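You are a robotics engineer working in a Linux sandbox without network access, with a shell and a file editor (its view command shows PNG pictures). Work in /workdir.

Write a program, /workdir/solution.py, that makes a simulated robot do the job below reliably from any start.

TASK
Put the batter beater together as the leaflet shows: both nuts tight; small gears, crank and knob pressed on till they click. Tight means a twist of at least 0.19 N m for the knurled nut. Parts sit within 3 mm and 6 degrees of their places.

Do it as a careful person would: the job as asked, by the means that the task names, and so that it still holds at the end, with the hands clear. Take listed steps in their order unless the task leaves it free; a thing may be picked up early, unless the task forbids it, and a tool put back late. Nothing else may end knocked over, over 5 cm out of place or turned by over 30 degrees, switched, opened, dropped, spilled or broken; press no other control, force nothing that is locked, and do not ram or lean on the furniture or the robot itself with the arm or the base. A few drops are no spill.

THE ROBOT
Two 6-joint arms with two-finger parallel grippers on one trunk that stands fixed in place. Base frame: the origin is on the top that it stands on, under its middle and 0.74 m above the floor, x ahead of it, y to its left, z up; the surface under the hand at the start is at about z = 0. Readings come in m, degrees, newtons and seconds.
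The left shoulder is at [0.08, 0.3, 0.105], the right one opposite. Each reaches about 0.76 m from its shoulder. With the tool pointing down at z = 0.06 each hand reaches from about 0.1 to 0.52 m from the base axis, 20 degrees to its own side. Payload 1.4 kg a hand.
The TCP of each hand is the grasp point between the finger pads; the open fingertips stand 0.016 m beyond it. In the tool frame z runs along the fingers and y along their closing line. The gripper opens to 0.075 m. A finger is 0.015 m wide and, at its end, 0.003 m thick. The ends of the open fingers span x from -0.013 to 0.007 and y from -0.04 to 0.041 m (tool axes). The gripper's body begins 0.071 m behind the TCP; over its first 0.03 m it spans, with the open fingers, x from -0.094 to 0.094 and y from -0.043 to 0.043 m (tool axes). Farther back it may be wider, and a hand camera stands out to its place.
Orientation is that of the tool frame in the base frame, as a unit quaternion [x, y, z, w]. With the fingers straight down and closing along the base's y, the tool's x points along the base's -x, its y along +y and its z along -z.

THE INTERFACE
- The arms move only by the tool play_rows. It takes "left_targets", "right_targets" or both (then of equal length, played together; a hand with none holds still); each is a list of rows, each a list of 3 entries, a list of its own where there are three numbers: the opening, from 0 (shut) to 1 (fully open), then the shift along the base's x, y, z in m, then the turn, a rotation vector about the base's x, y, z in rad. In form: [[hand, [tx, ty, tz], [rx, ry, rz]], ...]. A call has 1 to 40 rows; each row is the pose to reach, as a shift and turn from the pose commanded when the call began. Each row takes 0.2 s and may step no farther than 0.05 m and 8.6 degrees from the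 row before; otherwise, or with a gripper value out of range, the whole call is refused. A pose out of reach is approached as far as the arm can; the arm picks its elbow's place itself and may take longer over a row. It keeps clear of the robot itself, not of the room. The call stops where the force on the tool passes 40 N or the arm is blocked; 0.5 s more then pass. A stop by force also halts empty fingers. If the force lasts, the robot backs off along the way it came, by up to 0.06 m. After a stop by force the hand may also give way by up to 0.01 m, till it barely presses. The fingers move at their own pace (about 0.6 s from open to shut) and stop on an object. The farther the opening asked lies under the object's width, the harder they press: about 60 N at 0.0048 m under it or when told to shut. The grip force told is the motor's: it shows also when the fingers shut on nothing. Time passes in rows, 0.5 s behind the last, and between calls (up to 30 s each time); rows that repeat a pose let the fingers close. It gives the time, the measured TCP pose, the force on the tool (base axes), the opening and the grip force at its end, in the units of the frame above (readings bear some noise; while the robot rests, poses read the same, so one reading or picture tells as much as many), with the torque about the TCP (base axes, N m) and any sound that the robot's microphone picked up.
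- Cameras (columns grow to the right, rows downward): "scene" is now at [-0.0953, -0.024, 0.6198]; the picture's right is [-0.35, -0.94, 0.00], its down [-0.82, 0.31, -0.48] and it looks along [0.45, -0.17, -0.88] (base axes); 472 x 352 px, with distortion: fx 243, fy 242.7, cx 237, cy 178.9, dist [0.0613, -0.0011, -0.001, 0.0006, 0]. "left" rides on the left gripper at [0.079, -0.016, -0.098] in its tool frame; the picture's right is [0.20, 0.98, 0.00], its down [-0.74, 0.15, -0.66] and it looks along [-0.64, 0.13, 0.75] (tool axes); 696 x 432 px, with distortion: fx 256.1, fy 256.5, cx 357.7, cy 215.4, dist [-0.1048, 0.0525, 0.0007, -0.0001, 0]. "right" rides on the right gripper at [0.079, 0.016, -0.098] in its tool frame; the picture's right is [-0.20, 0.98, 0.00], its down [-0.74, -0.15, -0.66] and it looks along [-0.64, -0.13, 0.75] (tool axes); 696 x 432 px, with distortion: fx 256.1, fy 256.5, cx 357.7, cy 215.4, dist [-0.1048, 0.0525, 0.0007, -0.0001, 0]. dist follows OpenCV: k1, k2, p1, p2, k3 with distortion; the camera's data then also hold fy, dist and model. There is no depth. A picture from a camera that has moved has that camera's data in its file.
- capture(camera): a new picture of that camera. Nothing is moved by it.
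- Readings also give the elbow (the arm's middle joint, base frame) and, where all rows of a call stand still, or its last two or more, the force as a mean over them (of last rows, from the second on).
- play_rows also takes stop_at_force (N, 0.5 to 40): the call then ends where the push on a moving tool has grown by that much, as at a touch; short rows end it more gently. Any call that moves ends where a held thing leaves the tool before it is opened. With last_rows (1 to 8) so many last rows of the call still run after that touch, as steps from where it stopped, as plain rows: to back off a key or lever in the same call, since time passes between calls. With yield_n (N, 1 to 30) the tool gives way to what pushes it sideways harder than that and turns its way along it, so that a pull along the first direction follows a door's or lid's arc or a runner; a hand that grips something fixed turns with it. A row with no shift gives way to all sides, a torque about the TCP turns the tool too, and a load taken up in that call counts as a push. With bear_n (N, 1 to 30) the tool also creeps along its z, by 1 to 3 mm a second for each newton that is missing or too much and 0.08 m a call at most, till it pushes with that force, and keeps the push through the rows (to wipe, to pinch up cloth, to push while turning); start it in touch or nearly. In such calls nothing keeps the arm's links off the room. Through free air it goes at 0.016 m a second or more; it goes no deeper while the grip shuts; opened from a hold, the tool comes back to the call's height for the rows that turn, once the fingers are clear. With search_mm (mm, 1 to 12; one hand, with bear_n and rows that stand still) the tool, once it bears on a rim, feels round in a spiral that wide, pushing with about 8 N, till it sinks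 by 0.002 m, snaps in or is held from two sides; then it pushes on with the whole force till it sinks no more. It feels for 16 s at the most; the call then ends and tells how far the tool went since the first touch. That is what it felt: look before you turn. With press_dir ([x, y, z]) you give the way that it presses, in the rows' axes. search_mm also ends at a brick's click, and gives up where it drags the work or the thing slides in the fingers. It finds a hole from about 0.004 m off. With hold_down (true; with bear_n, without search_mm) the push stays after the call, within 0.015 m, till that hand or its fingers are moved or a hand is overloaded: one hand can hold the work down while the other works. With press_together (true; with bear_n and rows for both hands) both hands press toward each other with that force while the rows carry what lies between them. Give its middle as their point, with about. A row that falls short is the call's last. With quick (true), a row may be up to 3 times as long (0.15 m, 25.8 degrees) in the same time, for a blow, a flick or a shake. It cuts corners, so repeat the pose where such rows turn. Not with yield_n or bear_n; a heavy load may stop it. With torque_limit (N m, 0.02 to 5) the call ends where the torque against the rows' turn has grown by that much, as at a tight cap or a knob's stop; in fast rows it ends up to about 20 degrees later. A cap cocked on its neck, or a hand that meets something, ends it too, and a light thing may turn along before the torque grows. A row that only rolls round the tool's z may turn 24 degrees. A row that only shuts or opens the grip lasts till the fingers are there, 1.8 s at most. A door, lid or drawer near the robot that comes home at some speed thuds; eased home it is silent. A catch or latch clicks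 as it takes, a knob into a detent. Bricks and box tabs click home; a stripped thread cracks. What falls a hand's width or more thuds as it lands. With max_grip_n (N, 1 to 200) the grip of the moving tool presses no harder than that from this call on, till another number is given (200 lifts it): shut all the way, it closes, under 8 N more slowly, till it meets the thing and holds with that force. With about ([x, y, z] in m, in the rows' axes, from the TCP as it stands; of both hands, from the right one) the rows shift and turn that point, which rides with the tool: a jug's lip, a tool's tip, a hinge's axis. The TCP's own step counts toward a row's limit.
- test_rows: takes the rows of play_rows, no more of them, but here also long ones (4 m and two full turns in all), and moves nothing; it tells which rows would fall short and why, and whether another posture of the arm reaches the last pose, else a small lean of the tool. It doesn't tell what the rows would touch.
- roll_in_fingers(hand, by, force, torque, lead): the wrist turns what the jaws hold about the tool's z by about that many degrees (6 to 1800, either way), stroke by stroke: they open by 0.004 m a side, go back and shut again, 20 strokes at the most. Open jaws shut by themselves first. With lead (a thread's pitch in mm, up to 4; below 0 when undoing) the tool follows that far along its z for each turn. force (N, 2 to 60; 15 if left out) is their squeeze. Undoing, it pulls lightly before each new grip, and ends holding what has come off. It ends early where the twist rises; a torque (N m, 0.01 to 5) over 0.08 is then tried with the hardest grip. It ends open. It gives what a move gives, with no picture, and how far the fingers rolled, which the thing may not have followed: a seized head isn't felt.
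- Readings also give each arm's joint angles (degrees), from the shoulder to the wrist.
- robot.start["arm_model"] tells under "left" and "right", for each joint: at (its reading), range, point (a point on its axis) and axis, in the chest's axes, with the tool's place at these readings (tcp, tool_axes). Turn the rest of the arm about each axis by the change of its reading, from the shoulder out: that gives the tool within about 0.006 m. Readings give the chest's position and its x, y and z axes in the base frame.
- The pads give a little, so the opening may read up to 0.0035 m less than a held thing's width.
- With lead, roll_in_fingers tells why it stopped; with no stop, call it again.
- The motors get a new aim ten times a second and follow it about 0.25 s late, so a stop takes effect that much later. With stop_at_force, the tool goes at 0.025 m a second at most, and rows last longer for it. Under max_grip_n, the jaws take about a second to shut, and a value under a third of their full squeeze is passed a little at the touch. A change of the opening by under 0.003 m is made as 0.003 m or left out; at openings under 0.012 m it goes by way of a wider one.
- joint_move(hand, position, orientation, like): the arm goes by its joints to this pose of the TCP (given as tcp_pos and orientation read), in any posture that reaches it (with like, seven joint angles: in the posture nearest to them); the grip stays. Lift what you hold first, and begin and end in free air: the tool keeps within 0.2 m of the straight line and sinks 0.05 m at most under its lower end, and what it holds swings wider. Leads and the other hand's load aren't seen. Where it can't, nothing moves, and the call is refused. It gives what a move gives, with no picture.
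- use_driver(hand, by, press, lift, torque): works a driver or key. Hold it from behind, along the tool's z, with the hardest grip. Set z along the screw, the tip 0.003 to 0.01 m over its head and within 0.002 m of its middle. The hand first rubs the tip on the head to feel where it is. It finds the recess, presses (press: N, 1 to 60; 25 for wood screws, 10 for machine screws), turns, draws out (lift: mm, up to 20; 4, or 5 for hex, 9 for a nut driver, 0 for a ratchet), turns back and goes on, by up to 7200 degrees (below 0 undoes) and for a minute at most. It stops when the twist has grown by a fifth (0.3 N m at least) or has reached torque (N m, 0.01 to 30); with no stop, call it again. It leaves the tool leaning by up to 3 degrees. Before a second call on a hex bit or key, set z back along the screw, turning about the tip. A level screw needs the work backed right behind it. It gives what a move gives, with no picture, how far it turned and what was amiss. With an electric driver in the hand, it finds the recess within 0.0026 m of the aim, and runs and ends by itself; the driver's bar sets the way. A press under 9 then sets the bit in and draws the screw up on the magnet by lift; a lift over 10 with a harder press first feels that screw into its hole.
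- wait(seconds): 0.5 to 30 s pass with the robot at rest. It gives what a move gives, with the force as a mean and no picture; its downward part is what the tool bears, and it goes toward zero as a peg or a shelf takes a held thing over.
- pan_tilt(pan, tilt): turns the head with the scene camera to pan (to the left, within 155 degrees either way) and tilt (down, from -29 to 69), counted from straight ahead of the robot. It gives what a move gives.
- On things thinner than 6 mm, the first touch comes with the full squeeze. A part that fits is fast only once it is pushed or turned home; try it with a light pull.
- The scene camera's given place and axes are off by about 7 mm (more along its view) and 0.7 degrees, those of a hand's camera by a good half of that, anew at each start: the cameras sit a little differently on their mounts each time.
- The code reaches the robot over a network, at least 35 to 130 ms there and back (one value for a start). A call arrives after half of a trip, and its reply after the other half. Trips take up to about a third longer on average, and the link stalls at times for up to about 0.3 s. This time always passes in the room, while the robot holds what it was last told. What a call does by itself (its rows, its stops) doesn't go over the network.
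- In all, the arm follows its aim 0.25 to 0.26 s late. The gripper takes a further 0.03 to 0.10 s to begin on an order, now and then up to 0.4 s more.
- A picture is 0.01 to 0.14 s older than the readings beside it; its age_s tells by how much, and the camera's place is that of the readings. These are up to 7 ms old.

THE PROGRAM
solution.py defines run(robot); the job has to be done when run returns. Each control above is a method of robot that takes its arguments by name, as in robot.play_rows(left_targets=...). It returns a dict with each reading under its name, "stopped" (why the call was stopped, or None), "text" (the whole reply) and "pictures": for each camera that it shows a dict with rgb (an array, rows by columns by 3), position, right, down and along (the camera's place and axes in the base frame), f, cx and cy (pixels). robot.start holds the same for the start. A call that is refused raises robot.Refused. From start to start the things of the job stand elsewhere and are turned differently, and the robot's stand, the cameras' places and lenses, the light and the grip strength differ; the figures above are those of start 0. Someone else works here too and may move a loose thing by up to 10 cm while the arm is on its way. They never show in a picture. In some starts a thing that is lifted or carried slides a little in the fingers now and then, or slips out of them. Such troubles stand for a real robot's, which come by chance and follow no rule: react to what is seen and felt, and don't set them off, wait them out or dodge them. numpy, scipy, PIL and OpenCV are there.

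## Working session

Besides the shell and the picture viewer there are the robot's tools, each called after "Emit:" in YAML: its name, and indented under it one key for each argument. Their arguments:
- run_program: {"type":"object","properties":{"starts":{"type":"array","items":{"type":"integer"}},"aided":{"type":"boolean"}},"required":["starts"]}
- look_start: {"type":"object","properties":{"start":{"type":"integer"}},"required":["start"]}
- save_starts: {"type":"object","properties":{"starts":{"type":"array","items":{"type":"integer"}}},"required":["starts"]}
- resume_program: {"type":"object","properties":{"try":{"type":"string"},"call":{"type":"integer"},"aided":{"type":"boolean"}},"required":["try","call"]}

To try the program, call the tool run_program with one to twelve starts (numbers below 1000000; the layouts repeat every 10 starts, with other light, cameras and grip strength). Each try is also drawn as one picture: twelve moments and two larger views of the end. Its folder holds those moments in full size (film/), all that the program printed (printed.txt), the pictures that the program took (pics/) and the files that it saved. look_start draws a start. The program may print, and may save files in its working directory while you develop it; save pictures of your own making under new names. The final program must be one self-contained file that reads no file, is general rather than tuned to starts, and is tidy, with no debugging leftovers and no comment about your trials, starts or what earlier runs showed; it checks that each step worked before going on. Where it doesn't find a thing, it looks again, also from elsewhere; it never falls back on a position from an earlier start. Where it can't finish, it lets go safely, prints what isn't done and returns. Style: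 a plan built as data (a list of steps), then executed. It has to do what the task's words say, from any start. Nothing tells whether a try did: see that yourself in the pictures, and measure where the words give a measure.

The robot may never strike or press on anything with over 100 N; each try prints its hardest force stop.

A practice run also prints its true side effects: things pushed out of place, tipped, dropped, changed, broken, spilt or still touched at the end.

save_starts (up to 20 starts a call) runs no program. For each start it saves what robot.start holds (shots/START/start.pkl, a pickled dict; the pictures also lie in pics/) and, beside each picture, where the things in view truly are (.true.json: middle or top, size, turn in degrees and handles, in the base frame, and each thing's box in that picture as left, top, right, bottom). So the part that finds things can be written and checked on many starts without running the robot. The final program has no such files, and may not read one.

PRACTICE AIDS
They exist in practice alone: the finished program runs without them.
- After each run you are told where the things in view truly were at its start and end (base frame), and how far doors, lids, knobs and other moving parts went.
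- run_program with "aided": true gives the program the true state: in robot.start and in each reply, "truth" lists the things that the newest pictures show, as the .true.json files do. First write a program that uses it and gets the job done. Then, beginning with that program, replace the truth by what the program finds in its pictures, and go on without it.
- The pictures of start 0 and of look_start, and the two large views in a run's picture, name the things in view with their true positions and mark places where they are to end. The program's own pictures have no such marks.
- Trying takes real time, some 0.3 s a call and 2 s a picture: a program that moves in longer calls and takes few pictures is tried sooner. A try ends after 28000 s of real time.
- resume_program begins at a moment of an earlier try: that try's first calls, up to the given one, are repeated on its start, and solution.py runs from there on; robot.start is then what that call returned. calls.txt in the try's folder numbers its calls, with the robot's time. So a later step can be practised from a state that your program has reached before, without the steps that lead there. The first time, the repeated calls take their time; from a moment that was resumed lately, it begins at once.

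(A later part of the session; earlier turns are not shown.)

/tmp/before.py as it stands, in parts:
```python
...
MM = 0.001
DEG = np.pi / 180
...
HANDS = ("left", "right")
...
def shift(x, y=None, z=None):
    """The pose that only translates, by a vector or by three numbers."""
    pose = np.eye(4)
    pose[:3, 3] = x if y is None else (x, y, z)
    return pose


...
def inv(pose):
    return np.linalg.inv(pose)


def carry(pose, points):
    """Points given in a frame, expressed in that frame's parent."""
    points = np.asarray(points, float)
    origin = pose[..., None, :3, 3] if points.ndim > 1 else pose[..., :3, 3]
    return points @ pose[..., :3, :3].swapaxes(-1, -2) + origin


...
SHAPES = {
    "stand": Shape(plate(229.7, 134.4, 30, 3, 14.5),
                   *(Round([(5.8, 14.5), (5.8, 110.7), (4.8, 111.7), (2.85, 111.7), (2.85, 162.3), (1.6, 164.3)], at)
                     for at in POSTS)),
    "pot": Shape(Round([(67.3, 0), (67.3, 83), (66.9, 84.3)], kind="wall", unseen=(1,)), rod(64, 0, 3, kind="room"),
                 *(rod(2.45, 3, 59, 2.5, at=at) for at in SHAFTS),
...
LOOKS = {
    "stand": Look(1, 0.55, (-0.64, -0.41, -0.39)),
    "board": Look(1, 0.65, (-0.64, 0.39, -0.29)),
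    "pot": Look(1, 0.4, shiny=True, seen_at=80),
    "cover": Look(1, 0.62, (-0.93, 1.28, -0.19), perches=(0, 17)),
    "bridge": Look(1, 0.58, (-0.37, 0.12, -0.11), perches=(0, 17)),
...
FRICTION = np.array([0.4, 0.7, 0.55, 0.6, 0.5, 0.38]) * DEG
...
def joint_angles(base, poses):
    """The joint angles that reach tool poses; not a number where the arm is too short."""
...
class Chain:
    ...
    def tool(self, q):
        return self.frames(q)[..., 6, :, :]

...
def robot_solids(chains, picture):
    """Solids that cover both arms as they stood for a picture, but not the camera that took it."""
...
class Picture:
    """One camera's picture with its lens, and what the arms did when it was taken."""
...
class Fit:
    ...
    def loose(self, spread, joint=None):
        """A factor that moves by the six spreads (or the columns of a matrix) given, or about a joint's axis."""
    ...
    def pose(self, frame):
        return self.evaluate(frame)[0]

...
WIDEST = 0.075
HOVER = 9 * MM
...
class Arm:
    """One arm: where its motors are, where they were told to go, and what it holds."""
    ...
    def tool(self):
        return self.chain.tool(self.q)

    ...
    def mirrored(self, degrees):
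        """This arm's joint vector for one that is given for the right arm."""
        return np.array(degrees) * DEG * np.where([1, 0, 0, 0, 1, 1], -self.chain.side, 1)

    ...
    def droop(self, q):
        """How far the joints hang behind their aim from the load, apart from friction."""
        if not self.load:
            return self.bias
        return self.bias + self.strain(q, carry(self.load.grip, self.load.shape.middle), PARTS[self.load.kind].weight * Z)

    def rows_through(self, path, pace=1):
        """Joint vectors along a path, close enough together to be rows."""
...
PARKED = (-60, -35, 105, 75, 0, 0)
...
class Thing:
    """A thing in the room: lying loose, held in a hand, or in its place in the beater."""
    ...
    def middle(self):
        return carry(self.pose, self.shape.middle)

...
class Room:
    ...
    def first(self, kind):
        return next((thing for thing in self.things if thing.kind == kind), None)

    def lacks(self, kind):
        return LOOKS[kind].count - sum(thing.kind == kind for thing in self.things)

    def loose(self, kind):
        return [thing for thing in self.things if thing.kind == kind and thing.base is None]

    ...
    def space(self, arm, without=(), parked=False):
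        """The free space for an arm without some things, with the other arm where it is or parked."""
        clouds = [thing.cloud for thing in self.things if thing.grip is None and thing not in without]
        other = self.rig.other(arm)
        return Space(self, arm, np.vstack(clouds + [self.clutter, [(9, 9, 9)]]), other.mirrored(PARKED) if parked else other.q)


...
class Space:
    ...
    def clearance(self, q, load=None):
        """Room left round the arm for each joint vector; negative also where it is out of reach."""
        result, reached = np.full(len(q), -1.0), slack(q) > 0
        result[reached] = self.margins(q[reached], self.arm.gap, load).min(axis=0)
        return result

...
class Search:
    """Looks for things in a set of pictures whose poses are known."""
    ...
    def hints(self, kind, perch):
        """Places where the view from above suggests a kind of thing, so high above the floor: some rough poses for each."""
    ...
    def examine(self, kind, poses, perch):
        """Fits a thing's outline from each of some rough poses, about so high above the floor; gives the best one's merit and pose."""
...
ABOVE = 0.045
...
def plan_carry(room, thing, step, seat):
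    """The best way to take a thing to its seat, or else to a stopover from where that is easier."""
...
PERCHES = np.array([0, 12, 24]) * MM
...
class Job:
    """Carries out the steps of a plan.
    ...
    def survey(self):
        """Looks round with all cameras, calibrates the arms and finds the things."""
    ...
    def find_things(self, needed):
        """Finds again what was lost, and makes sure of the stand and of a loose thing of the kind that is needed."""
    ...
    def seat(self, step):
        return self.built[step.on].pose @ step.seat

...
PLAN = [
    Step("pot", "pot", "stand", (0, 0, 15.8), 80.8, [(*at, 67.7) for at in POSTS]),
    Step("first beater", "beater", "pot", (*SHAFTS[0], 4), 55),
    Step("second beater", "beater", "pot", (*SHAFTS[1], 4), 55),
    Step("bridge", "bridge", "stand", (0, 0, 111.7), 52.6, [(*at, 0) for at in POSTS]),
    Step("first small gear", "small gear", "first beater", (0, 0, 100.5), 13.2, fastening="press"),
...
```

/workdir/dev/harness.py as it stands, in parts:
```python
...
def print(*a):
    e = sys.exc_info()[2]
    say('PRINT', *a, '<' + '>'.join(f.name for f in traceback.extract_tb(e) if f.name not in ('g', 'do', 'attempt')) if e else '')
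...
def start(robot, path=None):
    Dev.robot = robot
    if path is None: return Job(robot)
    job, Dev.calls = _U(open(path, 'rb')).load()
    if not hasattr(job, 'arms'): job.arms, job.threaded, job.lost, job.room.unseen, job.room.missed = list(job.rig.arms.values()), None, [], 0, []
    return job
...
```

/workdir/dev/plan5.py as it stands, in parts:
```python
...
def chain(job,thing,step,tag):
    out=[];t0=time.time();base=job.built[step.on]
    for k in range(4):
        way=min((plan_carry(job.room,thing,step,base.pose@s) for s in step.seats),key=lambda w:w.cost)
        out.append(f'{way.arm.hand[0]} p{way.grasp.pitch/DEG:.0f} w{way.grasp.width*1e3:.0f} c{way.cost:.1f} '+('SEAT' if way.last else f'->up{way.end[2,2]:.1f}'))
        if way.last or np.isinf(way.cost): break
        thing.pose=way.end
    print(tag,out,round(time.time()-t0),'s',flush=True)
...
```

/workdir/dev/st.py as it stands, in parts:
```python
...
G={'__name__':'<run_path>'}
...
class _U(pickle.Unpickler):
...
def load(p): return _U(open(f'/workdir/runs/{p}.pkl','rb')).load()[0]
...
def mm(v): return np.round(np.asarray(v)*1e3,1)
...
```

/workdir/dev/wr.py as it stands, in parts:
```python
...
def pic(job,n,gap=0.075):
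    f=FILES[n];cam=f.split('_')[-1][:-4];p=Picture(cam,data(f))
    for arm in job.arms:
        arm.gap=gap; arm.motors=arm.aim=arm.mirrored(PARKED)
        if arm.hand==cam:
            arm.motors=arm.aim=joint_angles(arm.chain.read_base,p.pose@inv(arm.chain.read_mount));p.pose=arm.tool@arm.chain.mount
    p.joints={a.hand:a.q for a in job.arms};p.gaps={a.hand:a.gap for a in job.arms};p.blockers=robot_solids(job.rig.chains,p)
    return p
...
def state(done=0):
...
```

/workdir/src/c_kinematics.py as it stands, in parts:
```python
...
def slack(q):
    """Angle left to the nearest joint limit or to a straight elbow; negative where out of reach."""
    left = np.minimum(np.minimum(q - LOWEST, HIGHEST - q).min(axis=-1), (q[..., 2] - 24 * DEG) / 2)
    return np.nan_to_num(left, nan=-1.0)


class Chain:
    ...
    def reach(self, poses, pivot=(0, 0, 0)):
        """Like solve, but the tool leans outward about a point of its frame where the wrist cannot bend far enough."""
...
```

```bash
cd /workdir; cat > /tmp/t57.py <<'E'
from wr import *
job=state();room=job.room;step=PLAN[0];pot=room.first('pot');arm=job.rig.arms['left']
C=room.clutter;print(len(C))
near=C[np.linalg.norm(C[:,:2]-[.3,.3],axis=1)<.33];print('clutter near',len(near),mm(near.min(0)) if len(near) else '',mm(near.max(0)) if len(near) else '')
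way=plan_carry(room,pot,step,job.seat(step));print(way.cost,way.last,way.arm.hand,way.grasp.pitch/DEG)
pot.pose=pot.pose@way.relabel;arm.grasp=way.grasp
p=pic(job,132,0.002);print('q pic',arm.q/DEG)
q=arm.chain.reach(shift(ABOVE*Z)@pot.pose@way.grasp.pose);print('q plan',q/DEG)
arm.motors=arm.aim=q;arm.gap=0.002;pot.grip=inv(way.grasp.pose);arm.load=pot
goal=arm.chain.reach(shift((step.travel+1.5*HOVER)*Z)@job.seat(step)@inv(pot.grip),carry(pot.grip,step.holes.mean(0)));print('goal',goal/DEG,slack(goal)/DEG)
sp=room.space(arm);print('clear',mm(sp.clearance(np.array([q,goal]),arm.carried)))
for k in range(6):
    t=time.time();w=sp.way(goal);print(None if w is None else len(w),time.time()-t)
print(mm(sp.clearance(np.linspace(q,goal,12),arm.carried)))
im=np.full((800,1400,3),255,np.uint8)
def px(P): return np.c_[700-P[:,1]*1000,780-P[:,0]*1000].astype(int)
for (u,v),z in zip(px(C),C[:,2]): cv2.circle(im,(u,v),2,(0,int(z*1500),200),-1)
for t in room.things:
    for u,v in px(t.cloud): cv2.circle(im,(u,v),1,(120,60,0),-1)
cv2.imwrite('v/c57.png',im)
E
RUN=033_start57 dev/py /tmp/t57.py; grep -n "def arm_spheres" -A32 src/c_kinematics.py; grep -n "def reach" -A32 src/c_kinematics.py;  grep -n "def slack" -A8 src/c_kinematics.py
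```

```text
11898
clutter near 620 [478.  84.   0.] [628.  402.  122.6]
0.8757108314182249 True left 20.0
q pic [ 37.91 -19.99 123.32  68.09  28.25  62.87]
q plan [ 34.89 -14.38 117.67  76.49  20.2   77.57]
goal [-39.5   -2.42  93.18  75.9   11.02  28.21] 12.095276880157869
clear [35.  14.2]
2 0.9400830268859863
3 0.7596423625946045
2 1.1692700386047363
2 0.6439695358276367
2 1.6164708137512207
2 1.427459955215454
[35.  35.  35.  35.  35.  35.  14.1  1.5  1.3  2.8  1.6 14.2]
148:def arm_spheres(frames, gap, load=None, coarse=False):
149-    """Middles and radii of spheres that cover an arm and points that its hand carries, and the link of each."""
150-    hand = gripper(gap).spheres if load is None else np.vstack([gripper(gap).spheres, np.c_[load, np.zeros(len(load))]])
151-    groups = LIMB_SPHERES + [(6, hand[(hand[:, 3] > 13 * MM) | (np.arange(len(hand)) % 4 == 0)] if coarse else hand)]
152-    middles = np.concatenate([carry(frames[..., link, :, :], spheres[:, :3]) for link, spheres in groups], axis=-2)
153-    return (middles, np.concatenate([spheres[:, 3] for _, spheres in groups]),
154-            np.concatenate([np.full(len(spheres), link) for link, spheres in groups]))
112:    def reach(self, poses, pivot=(0, 0, 0)):
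113-        """Like solve, but the tool leans outward about a point of its frame where the wrist cannot bend far enough."""
114-        places = carry(poses, pivot)
115-        for _ in range(4):
116-            q = self.solve(poses)
117-            excess = np.clip(np.nan_to_num(q[..., 3] - HIGHEST[3] + 1.5 * DEG), 0, 1)
118-            swing = turns(2, np.nan_to_num(q[..., 0]))
119-            poses = swing @ turns(1, -0.8 * excess) @ swing.swapaxes(-1, -2) @ poses
120-            poses[..., :3, 3] += places - carry(poses, pivot)
121-        return q
122-
123-
124-LIMB_SOLIDS = [(link, hull(box_corners(low, high))) for link, low, high in LIMBS]
125-LIMB_SPHERES = [(link, np.array(spheres) * MM) for link, spheres in enumerate((
126-    [(14, 0, 0, 50)],
127-    [(-12, 0, -8, 55), (2, 0, 42, 42), (0, 0, 80, 38), (0, 0, 115, 38), (0, 0, 150, 38), (0, 0, 185, 40),
128-     (-2, 0, 215, 46), (-3, 0, 261, 56)],
129-    [(-50, 35, 23, 50), (-50, -35, 23, 50), (-64, 0, 79, 42), (-60, 0, 120, 37), (-60, 0, 160, 37), (-56, 0, 202, 40),
130-     (-61, 0, 242, 48)],
131-    [(-69, 0, 52, 34), (-70, 0, 77, 36), (-40, 0, 25, 30), (-1, 0, 14, 47)]))]
132-CAMERA_SOLID = hull(box_corners((-0.016, -0.016, -0.03), (0.016, 0.016, -0.002)))
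133-
134-
135-def robot_solids(chains, picture):
136-    """Solids that cover both arms as they stood for a picture, but not the camera that took it."""
137-    solids = []
138-    for hand, chain in chains.items():
139-        frames = chain.frames(picture.joints[hand])
140-        tool = picture.pose @ inv(chain.mount) if hand == picture.camera else frames[6]
141-        solids += list(moved_solids(gripper(picture.gaps[hand]).solids, tool))
142-        solids += [moved_solids(solid, frames[link]) for link, solid in LIMB_SOLIDS]
143-        if hand != picture.camera:
144-            solids.append(moved_solids(CAMERA_SOLID, tool @ chain.mount))
70:def slack(q):
71-    """Angle left to the nearest joint limit or to a straight elbow; negative where out of reach."""
72-    left = np.minimum(np.minimum(q - LOWEST, HIGHEST - q).min(axis=-1), (q[..., 2] - 24 * DEG) / 2)
73-    return np.nan_to_num(left, nan=-1.0)
74-
75-
76-class Chain:
77-    """An arm as the robot reckons it from its motors' angles q, and as it truly is."""
78-
```

View /workdir/v/c57.png

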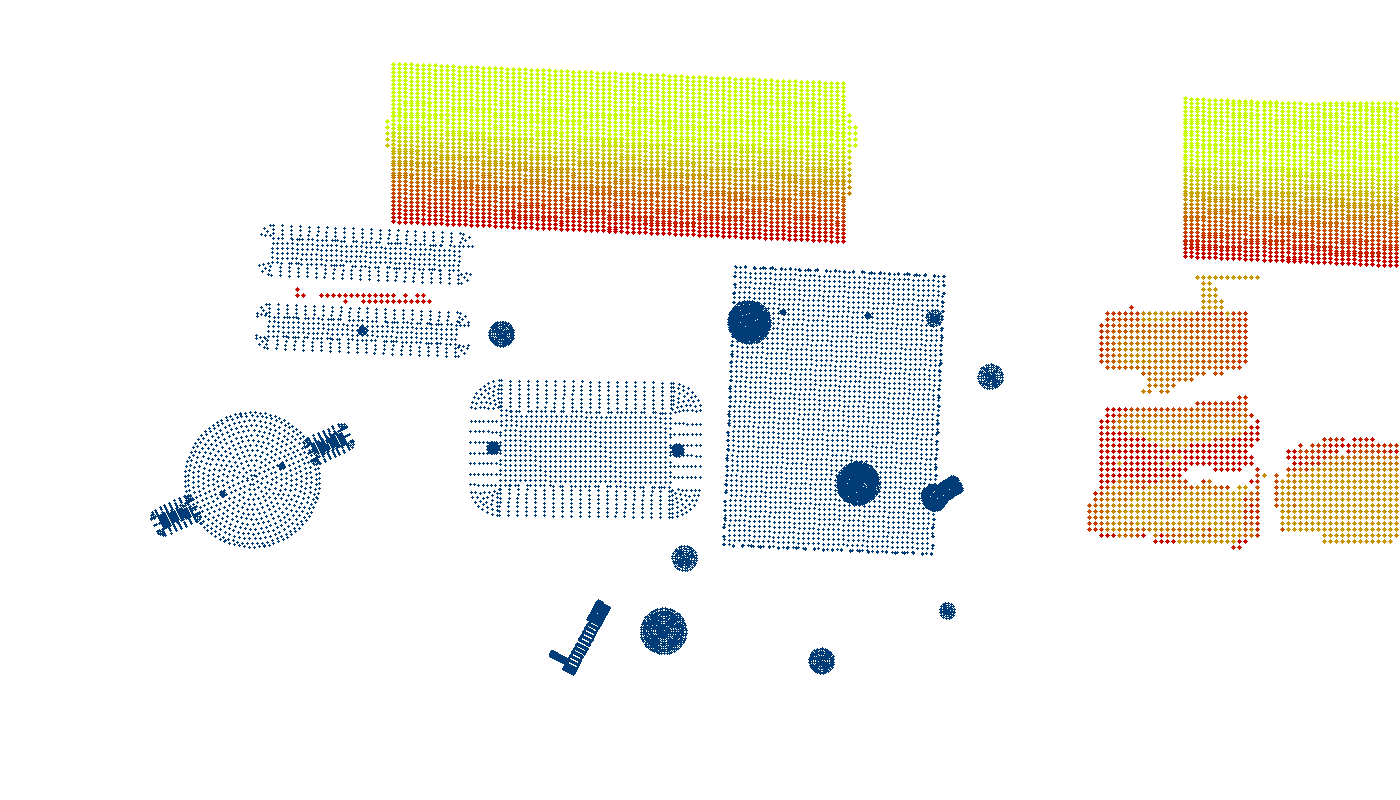

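Emit:
save_starts:
  starts: [57,58]

```text
shots/57: start.pkl, pics/000_scene.true.json, pics/000_right.true.json, pics/000_left.true.json
shots/58: start.pkl, pics/000_scene.true.json, pics/000_right.true.json, pics/000_left.true.json
```

```bash
cd /workdir; cat > dev/rp.py <<'E'
# replay a clean run offline from its pictures: RUN=033_start57
from st import *
import json, cv2, os, copy
RUN=os.environ['RUN'];D=f'/workdir/runs/{RUN}/pics/'
FILES=sorted((f for f in glob.glob(D+'*.png') if '/000_' not in f),key=lambda f:int(os.path.basename(f).split('_')[0]))
def data(f):
    d=json.load(open(f[:-4]+'.json'));d['rgb']=np.ascontiguousarray(cv2.imread(f)[...,::-1]);return d
class Done(Exception): pass
class Replay:
    class Refused(Exception): pass
    def __init__(s):
        s.start=pickle.load(open('/workdir/shots/%s/start.pkl'%RUN.split('start')[1],'rb'));s.n=0;s.job=None;s.last=10**9
    def test_rows(s,**k): return dict(text='')
    def pan_tilt(s,**k): return dict(text='')
    def capture(s,camera):
        f=FILES[s.n];s.n+=1;num=int(os.path.basename(f).split('_')[0])
        if num>s.last: raise Done
        assert camera in f,(camera,f)
        d=data(f)
        if camera in HANDS:
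            arm=s.job.rig.arms[camera];p=Picture(camera,d)
            m=joint_angles(arm.chain.read_base,shift(-arm.camera_drift)@p.pose@inv(arm.chain.read_mount))
            off=np.abs(m-arm.aim).max()/DEG
            if off>4: print('  picture',num,'off by',round(off));arm.aim=m
        return dict(text='',pictures={camera:d})
def fake_play(self,path,**options):
    aims=self.rows_through(path)
    if len(aims):
        prev=np.array([self.aim]+aims);self.aim=aims[-1]
        for a in prev: self.motors=np.clip(self.motors,a-self.droop(a)-FRICTION,a-self.droop(a)+FRICTION)
    self.gap=max(self.opening*WIDEST,self.grasp.width-0.5*MM if self.grasp and self.opening==0 else 0)
Arm.play=fake_play
def make():
    r=Replay();job=Job(r);r.job=job;return r,job
def show(room):
    for t in room.things: print('  ',t.kind,mm(t.middle),np.round(t.pose[2,2],2))
    print('   lacks',[k for k in LOOKS if room.lacks(k)])
class _P(pickle.Pickler):
    def persistent_id(self,o):
        if isinstance(o,Replay): return ('robot',)
        for k,v in SHAPES.items():
            if o is v: return ('shape',k)
        if isinstance(o,type) and G.get(o.__name__) is o and o.__module__=='<run_path>': return ('class',o.__name__)
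        if isinstance(o,Step): return ('step',o.name)
def save(job,name): _P(open(f'/tmp/{name}.pkl','wb')).dump((job,job.rig.robot.n))
def back(name):
    import st
    job,n=st._U(open(f'/tmp/{name}.pkl','rb')).load();r=Replay();r.n=n;r.job=job;job.rig.robot=r;return r,job
def draw(room,f):
    im=np.full((800,1400,3),255,np.uint8);C=room.clutter
    def px(P): return np.c_[700-P[:,1]*1000,780-P[:,0]*1000].astype(int)
    for (u,v),z in zip(px(C),C[:,2]): cv2.circle(im,(u,v),2,(0,int(z*1500),200),-1)
    for t in room.things:
        for u,v in px(t.cloud): cv2.circle(im,(u,v),1,(120,60,0),-1)
    cv2.imwrite(f,im)
if __name__=='__main__':
    r,job=make();job.survey();show(job.room);save(job,RUN+'_survey')
    job.find_things('pot');show(job.room);save(job,RUN+'_found');draw(job.room,f'/workdir/v/{RUN}_map.png')
E
ls shots | tr '\n' ' '
```

```text
0 1 2 3 4 5 57 58 6 7 8 9 
```

```bash
cd /workdir; (RUN=033_start57 dev/py dev/rp.py > /tmp/o57.txt 2>&1 &) ; (RUN=033_start58 dev/py dev/rp.py > /tmp/o58.txt 2>&1 &); cat src/b1_solids.py | head -150; sleep 15; cat /tmp/o57.txt /tmp/o58.txt
```

```text
# ---------------------------------------------------------------- solid models

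FACES = 20


def hull(points):
    """A convex solid as a fixed number of bounding planes."""
    planes = np.unique(ConvexHull(points).equations.round(7), axis=0)
    return planes[np.arange(FACES) % len(planes)]


def hidden(eye, points, solids):
    """Which points lie behind one of the convex solids."""
    if not len(solids) or not len(points):
        return np.zeros(len(points), bool)
    planes = solids.reshape(-1, 4).astype(np.float32)
    rays = points - eye
    rays = (rays - 0.4 * MM * unit(rays)).astype(np.float32)
    slope = planes[:, :3] @ rays.T + np.float32(1e-12)
    reach = (-(planes[:, :3] @ eye + planes[:, 3]).astype(np.float32)[:, None] / slope).reshape(len(solids), FACES, -1)
    slope = slope.reshape(reach.shape)
    enter = np.where(slope < 0, reach, 0).max(axis=1)
    leave = np.where(slope > 0, reach, 1).min(axis=1)
    return (np.maximum(enter, 0) < np.minimum(leave, 1)).any(axis=0)


def moved_solids(solids, pose):
    return solids @ inv(pose)


def box_corners(low, high):
    return np.array(list(itertools.product(*zip(low, high))), float)


def thinned(points, cell):
    """One of the points for each cell of a grid."""
    return points[np.unique((points / cell).round(), axis=0, return_index=True)[1]]


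def fill(low, high):
    """Spheres, as rows of middle and radius, that about fill a box."""
    low, high = np.array(low), np.array(high)
    radius = (high - low).min() / 2
    counts = 1 + np.ceil((high - low - 2 * radius) / (1.4 * radius) - 0.01).astype(int)
    grid = [np.linspace(a + radius, b - radius, count) for a, b, count in zip(low, high, counts)]
    return np.array([(*middle, 1.15 * radius) for middle in itertools.product(*grid)])


class Round:
    """An upright piece, given in mm: a profile of (radius, height) swept round a point or a rectangle.

    The kind "hole" only has rims, "wall" is a thin shell, and "room" takes up space without an outline.
    Corners of the profile that are named in unseen make no edge in a picture.
    """

    def __init__(self, profile, at=(0, 0), half=(0, 0), kind="solid", unseen=()):
        self.profile, self.unseen = np.array(profile, float) * MM, unseen
        self.at, self.half, self.kind = np.array(at) * MM, np.array(half) * MM, kind
        ends = self.profile[[0, -1]] * [0, 1]
        self.sides = unit(np.diff(np.vstack([ends[0], self.profile, ends[1]]), axis=0))

    def outline(self, radius, step):
        """Points of the core, outward directions, for the cross-section of this radius."""
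        count = max(3, int(radius * np.pi / 2 / step))
        cores, outs = [], []
        for quarter, corner in enumerate(([1, 1], [-1, 1], [-1, -1], [1, -1])):
            angles = (quarter + (np.arange(count) + 0.5) / count) * np.pi / 2
            cores.append(np.tile(self.half * corner, (count, 1)))
            outs.append(np.c_[np.cos(angles), np.sin(angles)])
            out = np.round([np.cos((quarter + 1) * np.pi / 2), np.sin((quarter + 1) * np.pi / 2)])
            run = np.abs(out[::-1]) * self.half
            along = np.linspace(-1, 1, int(1.2 * run.sum() / step))
            cores.append(out * self.half + along[:, None] * run)
            outs.append(np.tile(out, (len(along), 1)))
        return np.vstack(cores) + self.at, np.vstack(outs)

    def edges(self, eye, step):
        """Rows of point, direction, weight and place in the profile for what may show as an edge."""
        rows = [np.zeros((0, 8))]
        if self.kind == "room":
            return rows[0]
        for index, (radius, height) in enumerate(self.profile):
            if index in self.unseen:
                continue
            core, out = self.outline(radius, step)
            flat = core + radius * out
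            away, above = np.sum((eye[:2] - flat) * out, axis=1), eye[2] - height
            below_side, above_side = self.sides[index:index + 2]
            first, second = (side[1] * away - side[0] * above > 0 for side in (below_side, above_side))
            bend = below_side[0] * above_side[1] - below_side[1] * above_side[0]
            if self.kind == "hole":
                weight = np.full(len(flat), float((above > 0) == (index > 0)))
            else:
                weight = (first != second) * (bend > 0) + (first & second) * (abs(bend) > 0.5) * 0.4
            rows.append(np.c_[flat, np.full(len(flat), height), -out[:, 1], out[:, 0], 0 * weight, weight,
                              np.full(len(flat), index)][weight > 0])
        if self.kind != "hole":
            rows += self.flanks(eye, step)
        return np.vstack(rows)

    def flanks(self, eye, step):
        rows = []
        corners = np.unique(box_corners(-self.half, self.half), axis=0)
        for index, (low, high) in enumerate(zip(self.profile, self.profile[1:])):
            rise = high - low
            count = int(round(np.linalg.norm(rise) / step))
            if rise[1] < 0.5 * MM or not count or {index, index + 1} <= set(self.unseen):
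                continue
            share = (np.arange(count) + 0.5) / count
            section = low + share[:, None] * rise
            for corner in corners:
                toward = eye[:2] - self.at - corner
                cosine = (low[0] + rise[0] / rise[1] * (eye[2] - low[1])) / np.linalg.norm(toward)
                if abs(cosine) >= 1:
                    continue
                for angle in heading(toward) + np.arccos(cosine) * np.array([1, -1]):
                    out = np.array([np.cos(angle), np.sin(angle)])
                    if (out * corner >= 0).all():
                        rest = np.tile([*unit(np.r_[rise[0] * out, rise[1]]), 1], (count, 1))
                        rows.append(np.c_[self.at + corner + section[:, :1] * out, section[:, 1], rest, index + share])
        return rows

    def solids(self):
        """Convex solids just inside the piece, for what it hides."""
        if self.kind in ("hole", "room"):
            return []
        angles = (np.arange(16) + 0.5) * np.pi / 8
        out = np.c_[np.cos(angles), np.sin(angles)]
        core = self.at + np.sign(out) * self.half
        solids = []
        for low, high in zip(self.profile, self.profile[1:]):
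            if high[1] - low[1] < 1.1 * MM:
                continue
            ends = [(low[0] - 0.2 * MM, low[1] + 0.1 * MM), (high[0] - 0.2 * MM, high[1] - 0.1 * MM)]
            rings = np.array([np.c_[core + (r - cut) * out, np.full(16, z)] for r, z in ends for cut in (0, 0.5 * MM)])
            if self.kind == "wall":
                solids += [hull(rings[:, [k - 1, k]].reshape(-1, 3)) for k in range(16)]
            else:
                solids.append(hull(rings[::2].reshape(-1, 3)))
        return solids

    def surface(self):
        """Points on the skin, for keeping clear of it."""
        if self.kind == "hole":
            return np.zeros((0, 3))
        step = np.clip(0.08 * (self.half.max() + self.profile[:, 0].max()), 2.5 * MM, 5 * MM)
        path = self.profile if self.kind == "wall" else np.vstack([self.profile[0] * [0, 1], self.profile,
                                                                   self.profile[-1] * [0, 1]])
```

```bash
cd /workdir; python3 - <<'E'
import cv2,numpy as np,glob
ims=[]
for n in (153,156,159,162,167,172,175,178,184,187,190,193,197,200,203,206,210,231):
    f=glob.glob(f'runs/033_start58/pics/{n:03d}_*.png')[0];im=cv2.resize(cv2.imread(f),(560,348));cv2.putText(im,f.split('/')[-1],(5,20),0,0.6,(0,255,255),2);ims.append(im)
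cv2.imwrite('v/m58b.png',np.vstack([np.hstack(ims[i:i+3]) for i in range(0,len(ims),3)]))
E
```

```text
(no output)
```

View /workdir/v/m58b.png

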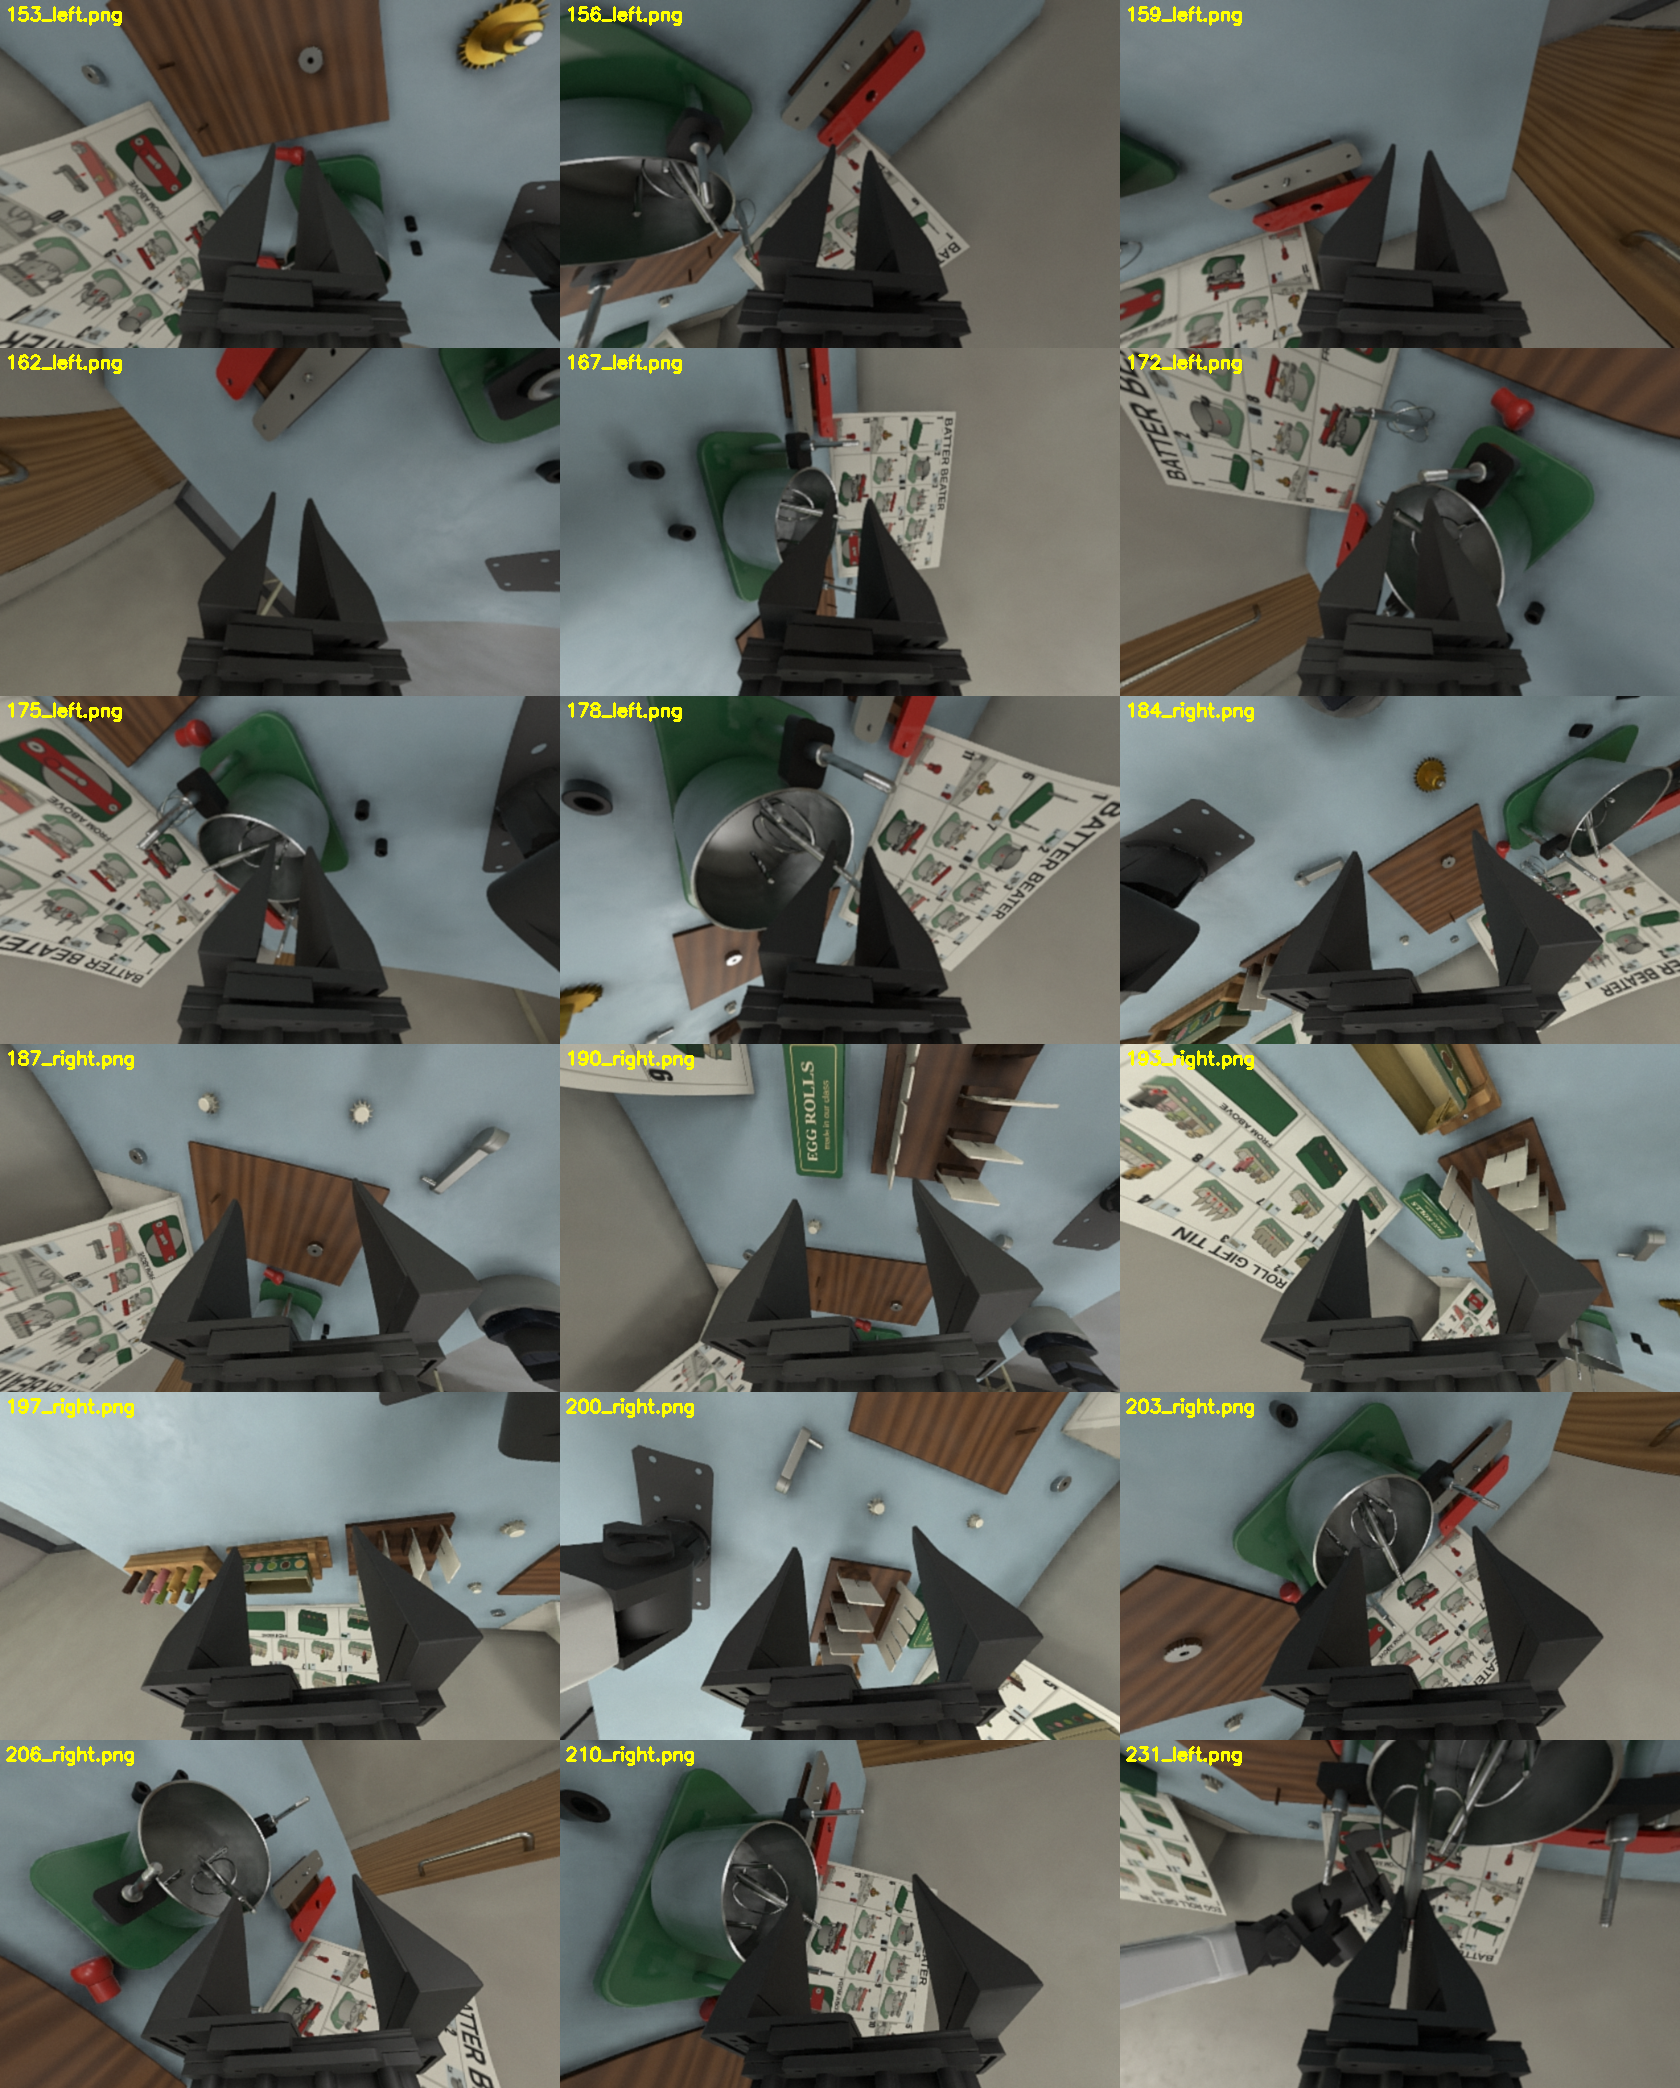

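```bash
cd /workdir; grep -H "held thing left" runs/0[12]*/printed.txt runs/03*/printed.txt | sed 's/: the commanded.*//; s/printed.txt//; s/; the commanded pose.*//' | cut -c1-170; for i in $(seq 60); do pgrep -f rp.py >/dev/null || break; sleep 3; done; cat /tmp/o57.txt /tmp/o58.txt
```

```text
runs/032_start48/:pot: the left arm was stopped: stopped in row 4 (left hand): the held thing left the tool
runs/032_start48/:second sleeve: the left arm was stopped: stopped in row 10 (left hand): the held thing left the tool
runs/032_start48/:second nut: the right arm was stopped: stopped in row 4 (right hand): the held thing left the tool
runs/033_start54/:first nut: the left arm was stopped: stopped in row 4 (left hand): the held thing left the tool
runs/033_start54/:crank: the right arm was stopped: stopped in row 16 (right hand): the held thing left the tool
runs/033_start58/:first beater: the left arm was stopped: stopped in row 7 (left hand): the held thing left the tool
runs/033_start59/:crank: the right arm was stopped: stopped in row 4 (right hand): the held thing left the tool
   stand [332.5 114.4  84. ] 1.0
   cover [527.3 333.5  20.5] 1.0
   bridge [451.2 337.2  28.2] 1.0
   board [ 371.  -133.9   17.8] 1.0
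   small gear [223.3  15.5   9. ] 1.0
   small gear [ 404.6 -290.6    9.1] 1.0
   knob [ 288.  -241.3   16.7] 0.45
   crank [148.2 121.7   8.6] -0.0
   drive gear [150.4  36.6  22.6] 1.0
   nut [ 120.6 -121.4    5.9] 1.0
   sleeve [ 170.6 -247.2   10.5] 1.0
   nut [447.6 198.1   5.8] 1.0
   beater [ 297.9 -157.9   64.8] 1.0
   sleeve [ 462.9 -234.4   18.4] 1.0
   beater [459.3 -49.5  64.9] 1.0
   lacks ['pot']
  picture 78 off by 61
  picture 82 off by 13
  picture 85 off by 19
  picture 88 off by 14
  picture 92 off by 22
  picture 95 off by 26
  picture 101 off by 51
  picture 105 off by 32
  picture 108 off by 23
  picture 111 off by 22
  picture 115 off by 210
  picture 118 off by 30
   stand [332.5 114.4  84. ] 1.0
   cover [527.3 333.5  20.5] 1.0
   bridge [451.2 337.2  28.2] 1.0
   board [ 371.  -133.9   17.8] 1.0
   small gear [223.3  15.5   9. ] 1.0
   small gear [ 404.6 -290.6    9.1] 1.0
   knob [ 288.  -241.3   16.7] 0.45
   crank [148.2 121.7   8.6] -0.0
   drive gear [150.4  36.6  22.6] 1.0
   nut [ 120.6 -121.4    5.9] 1.0
   sleeve [ 170.6 -247.2   10.5] 1.0
   nut [447.6 198.1   5.8] 1.0
   beater [ 297.9 -157.9   64.8] 1.0
   sleeve [ 462.9 -234.4   18.4] 1.0
   beater [459.3 -49.5  64.9] 1.0
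   pot [302.6 447.2  42.6] 1.0
   lacks []
   stand [330.9 227.9  84. ] 1.0
   cover [529.9 435.2  20.6] 1.0
   board [375.2 -33.1  17.8] 1.0
   bridge [454.1 438.3  28.2] 1.0
   pot [241.4 485.7  41. ] 1.0
   nut [303.  -10.   13.9] 1.0
   small gear [ 291.1 -212.3    9. ] 1.0
   small gear [ 469.7 -198.1    9.1] 1.0
   drive gear [154.3  27.4  22.5] 1.0
   knob [367.3  93.3  12.1] 0.13
   crank [ 182.8 -183.6    9.2] 0.02
   sleeve [227.2 250.7  10.5] 1.0
   beater [470.9 257.5  56.8] 1.0
   beater [468.7 147.6  56.8] 1.0
   nut [ 615.1 -103.7    5.9] 1.0
   sleeve [221.2 313.5  10.4] 1.0
   lacks []
   stand [330.9 227.9  84. ] 1.0
   cover [529.9 435.2  20.6] 1.0
   board [375.2 -33.1  17.8] 1.0
   bridge [454.1 438.3  28.2] 1.0
   pot [241.4 485.7  41. ] 1.0
   nut [303.  -10.   13.9] 1.0
   small gear [ 291.1 -212.3    9. ] 1.0
   small gear [ 469.7 -198.1    9.1] 1.0
   drive gear [154.3  27.4  22.5] 1.0
   knob [367.3  93.3  12.1] 0.13
   crank [ 182.8 -183.6    9.2] 0.02
   sleeve [227.2 250.7  10.5] 1.0
   beater [470.9 257.5  56.8] 1.0
   beater [468.7 147.6  56.8] 1.0
   nut [ 615.1 -103.7    5.9] 1.0
   sleeve [221.2 313.5  10.4] 1.0
   lacks []
```

```bash
cd /workdir; cat > /tmp/t57.py <<'E'
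from rp import *
r,job=back(RUN+'_found');room=job.room;step=PLAN[0];pot=room.first('pot');arm=job.rig.arms['left']
C=room.clutter;d=np.linalg.norm(C[:,:2]-pot.middle[:2],axis=1);print('clutter near pot',(d<.12).sum(),mm(C[d<.15].min(0)),mm(C[d<.15].max(0)))
way=plan_carry(room,pot,step,job.seat(step));print(way.cost,way.last,way.arm.hand,way.grasp.pitch/DEG)
pot.pose=pot.pose@way.relabel;arm.grasp=way.grasp
q=arm.chain.reach(shift(ABOVE*Z)@pot.pose@way.grasp.pose);print('q plan',q/DEG)
arm.motors=arm.aim=q;arm.gap=0.002;pot.grip=inv(way.grasp.pose);arm.load=pot
goal=arm.chain.reach(shift((step.travel+1.5*HOVER)*Z)@job.seat(step)@inv(pot.grip),carry(pot.grip,step.holes.mean(0)));print('goal',goal/DEG,slack(goal)/DEG)
sp=room.space(arm);print('clear',mm(sp.clearance(np.array([q,goal]),arm.carried)))
for k in range(4):
    t=time.time();w=sp.way(goal);print(None if w is None else len(w),time.time()-t)
E
RUN=033_start57 dev/py /tmp/t57.py
```

```text
clutter near pot 2758 [232. 402.  20.] [376. 552. 100.]
1.1580254521780318 True left 20.0
q plan [ 34.67 -14.3  117.43  76.22  20.38  77.19]
goal [-39.33  -2.14  92.85  76.03  10.96  28.45] 11.972187760302795
clear [ 1.3 14.2]
None 5.95228385925293
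None 6.231388807296753
None 5.805572509765625
None 6.200531959533691
```

View /workdir/v/033_start57_map.png

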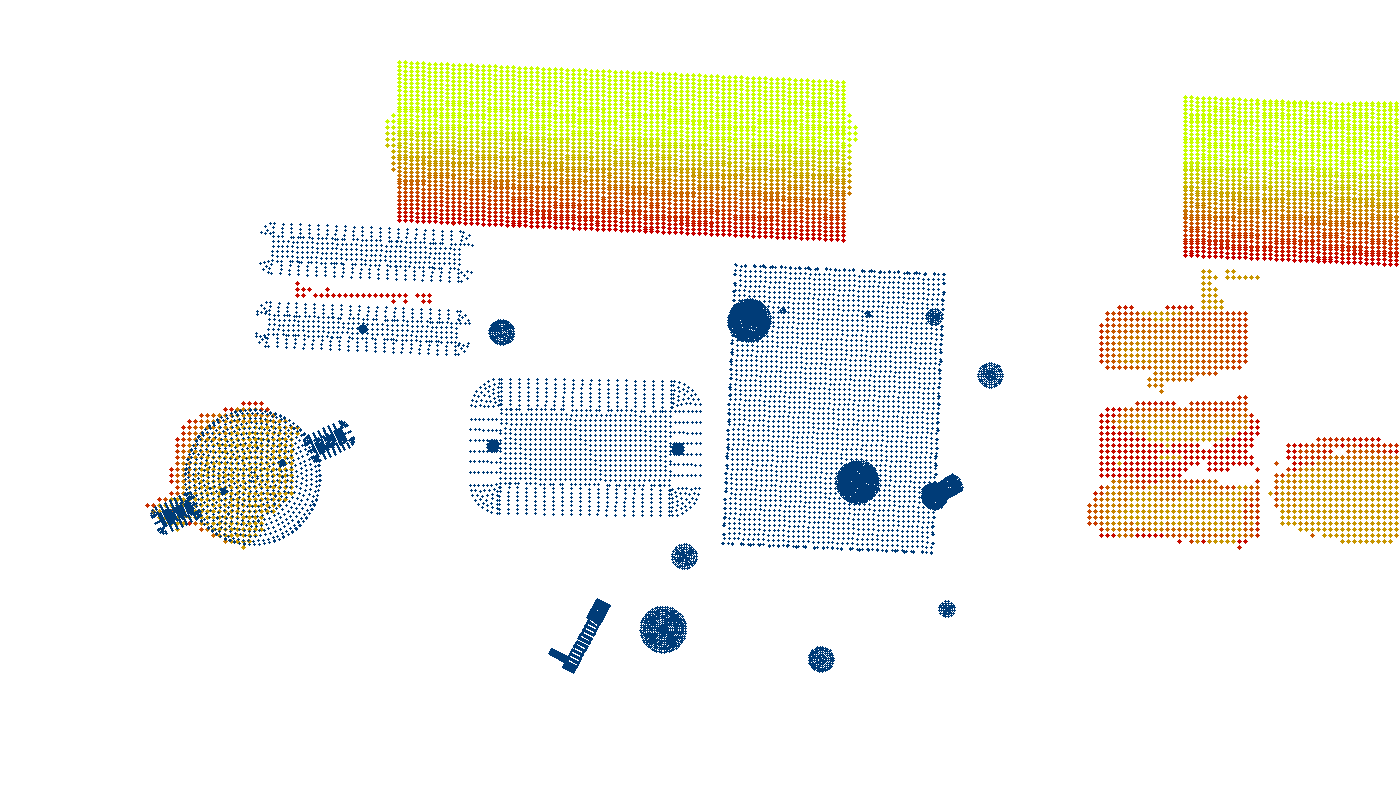

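```bash
cd /workdir; cat > dev/s58.py <<'E'
from rp import *
BYN={int(os.path.basename(f).split('_')[0]):f for f in FILES}
def pic(job,n,gap):
    f=BYN[n];cam=f.split('_')[-1][:-4];p=Picture(cam,data(f))
    for arm in job.arms:
        arm.gap=gap; arm.motors=arm.aim=arm.mirrored(PARKED)
        if arm.hand==cam:
            arm.motors=arm.aim=joint_angles(arm.chain.read_base,shift(-arm.camera_drift)@p.pose@inv(arm.chain.read_mount));p.pose=arm.tool@arm.chain.mount
    p.joints={a.hand:a.q for a in job.arms};p.gaps={a.hand:a.gap for a in job.arms};p.blockers=robot_solids(job.rig.chains,p)
    for arm in job.arms: arm.motors=arm.aim=arm.mirrored(PARKED)
    return p
def state(second=False):
    r,job=back(RUN+'_found');room=job.room
    def seat(t,step): t.base,t.seat=job.built[step.on],step.seat;t.pose=job.seat(step);job.built[step.name]=t
    seat(room.first('pot'),PLAN[0])
    a,b=sorted(room.loose('beater'),key=lambda t:-t.middle[1]);room.things.remove(a);room.missed.append(a)
    if second: seat(b,PLAN[1])
    return job
def batch(job,lo,hi,gl,gr): return [pic(job,n,gl if 'left' in BYN[n] else gr) for n in BYN if lo<=n<=hi]
SETS=[(False,148,210,.021,.075),(True,306,352,.021,.02),(True,361,408,.021,.02),(True,415,470,.021,.02),(True,476,534,.021,.02),(True,573,630,.021,.02)]
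E
cat > /tmp/t58.py <<'E'
from s58 import *
for second,*rest in [SETS[int(k)] for k in sys.argv[1:]]:
    job=state(second);room=job.room;P=batch(job,*rest);t0=time.time();S=Search(room,P);T=cKDTree(room.clutter);out=[]
    for perch in PERCHES:
        for poses in S.hints('beater',perch):
            m,pose=S.examine('beater',poses,perch);t=Thing('beater',pose);d=T.query(t.cloud)[0]
            out.append((m,mm(t.middle),round(pose[2,2],2),perch,np.mean(d<8*MM).round(2),np.mean(d<15*MM).round(2),mm(d.min())))
    print(rest,time.time()-t0)
    for o in sorted(out,key=lambda o:-o[0])[:6]: print('  ',np.round(o[0],2),*o[1:])
E
(RUN=033_start58 dev/py /tmp/t58.py 0 > /tmp/a.txt 2>&1 &) ; RUN=033_start58 dev/py /tmp/t58.py 4; sleep 5; cat /tmp/a.txt
```

```text
[476, 534, 0.021, 0.02] 117.4892430305481
   0.65 [526.9  76.1  30.5] -0.09 0.0 0.0 0.0 18.2
   0.64 [527.6  33.5  29. ] -0.1 0.0 0.0 0.0 16.2
   0.44 [493.2 -36.   30.1] -0.16 0.0 0.0 0.0 44.6
   0.44 [593.7 370.2  67.4] 0.97 0.024 0.35 0.65 0.4
   0.43 [492.3  14.3  32.6] -0.11 0.0 0.0 0.0 46.8
   0.43 [491.3 -34.8  31.1] -0.13 0.0 0.0 0.0 45.5
```

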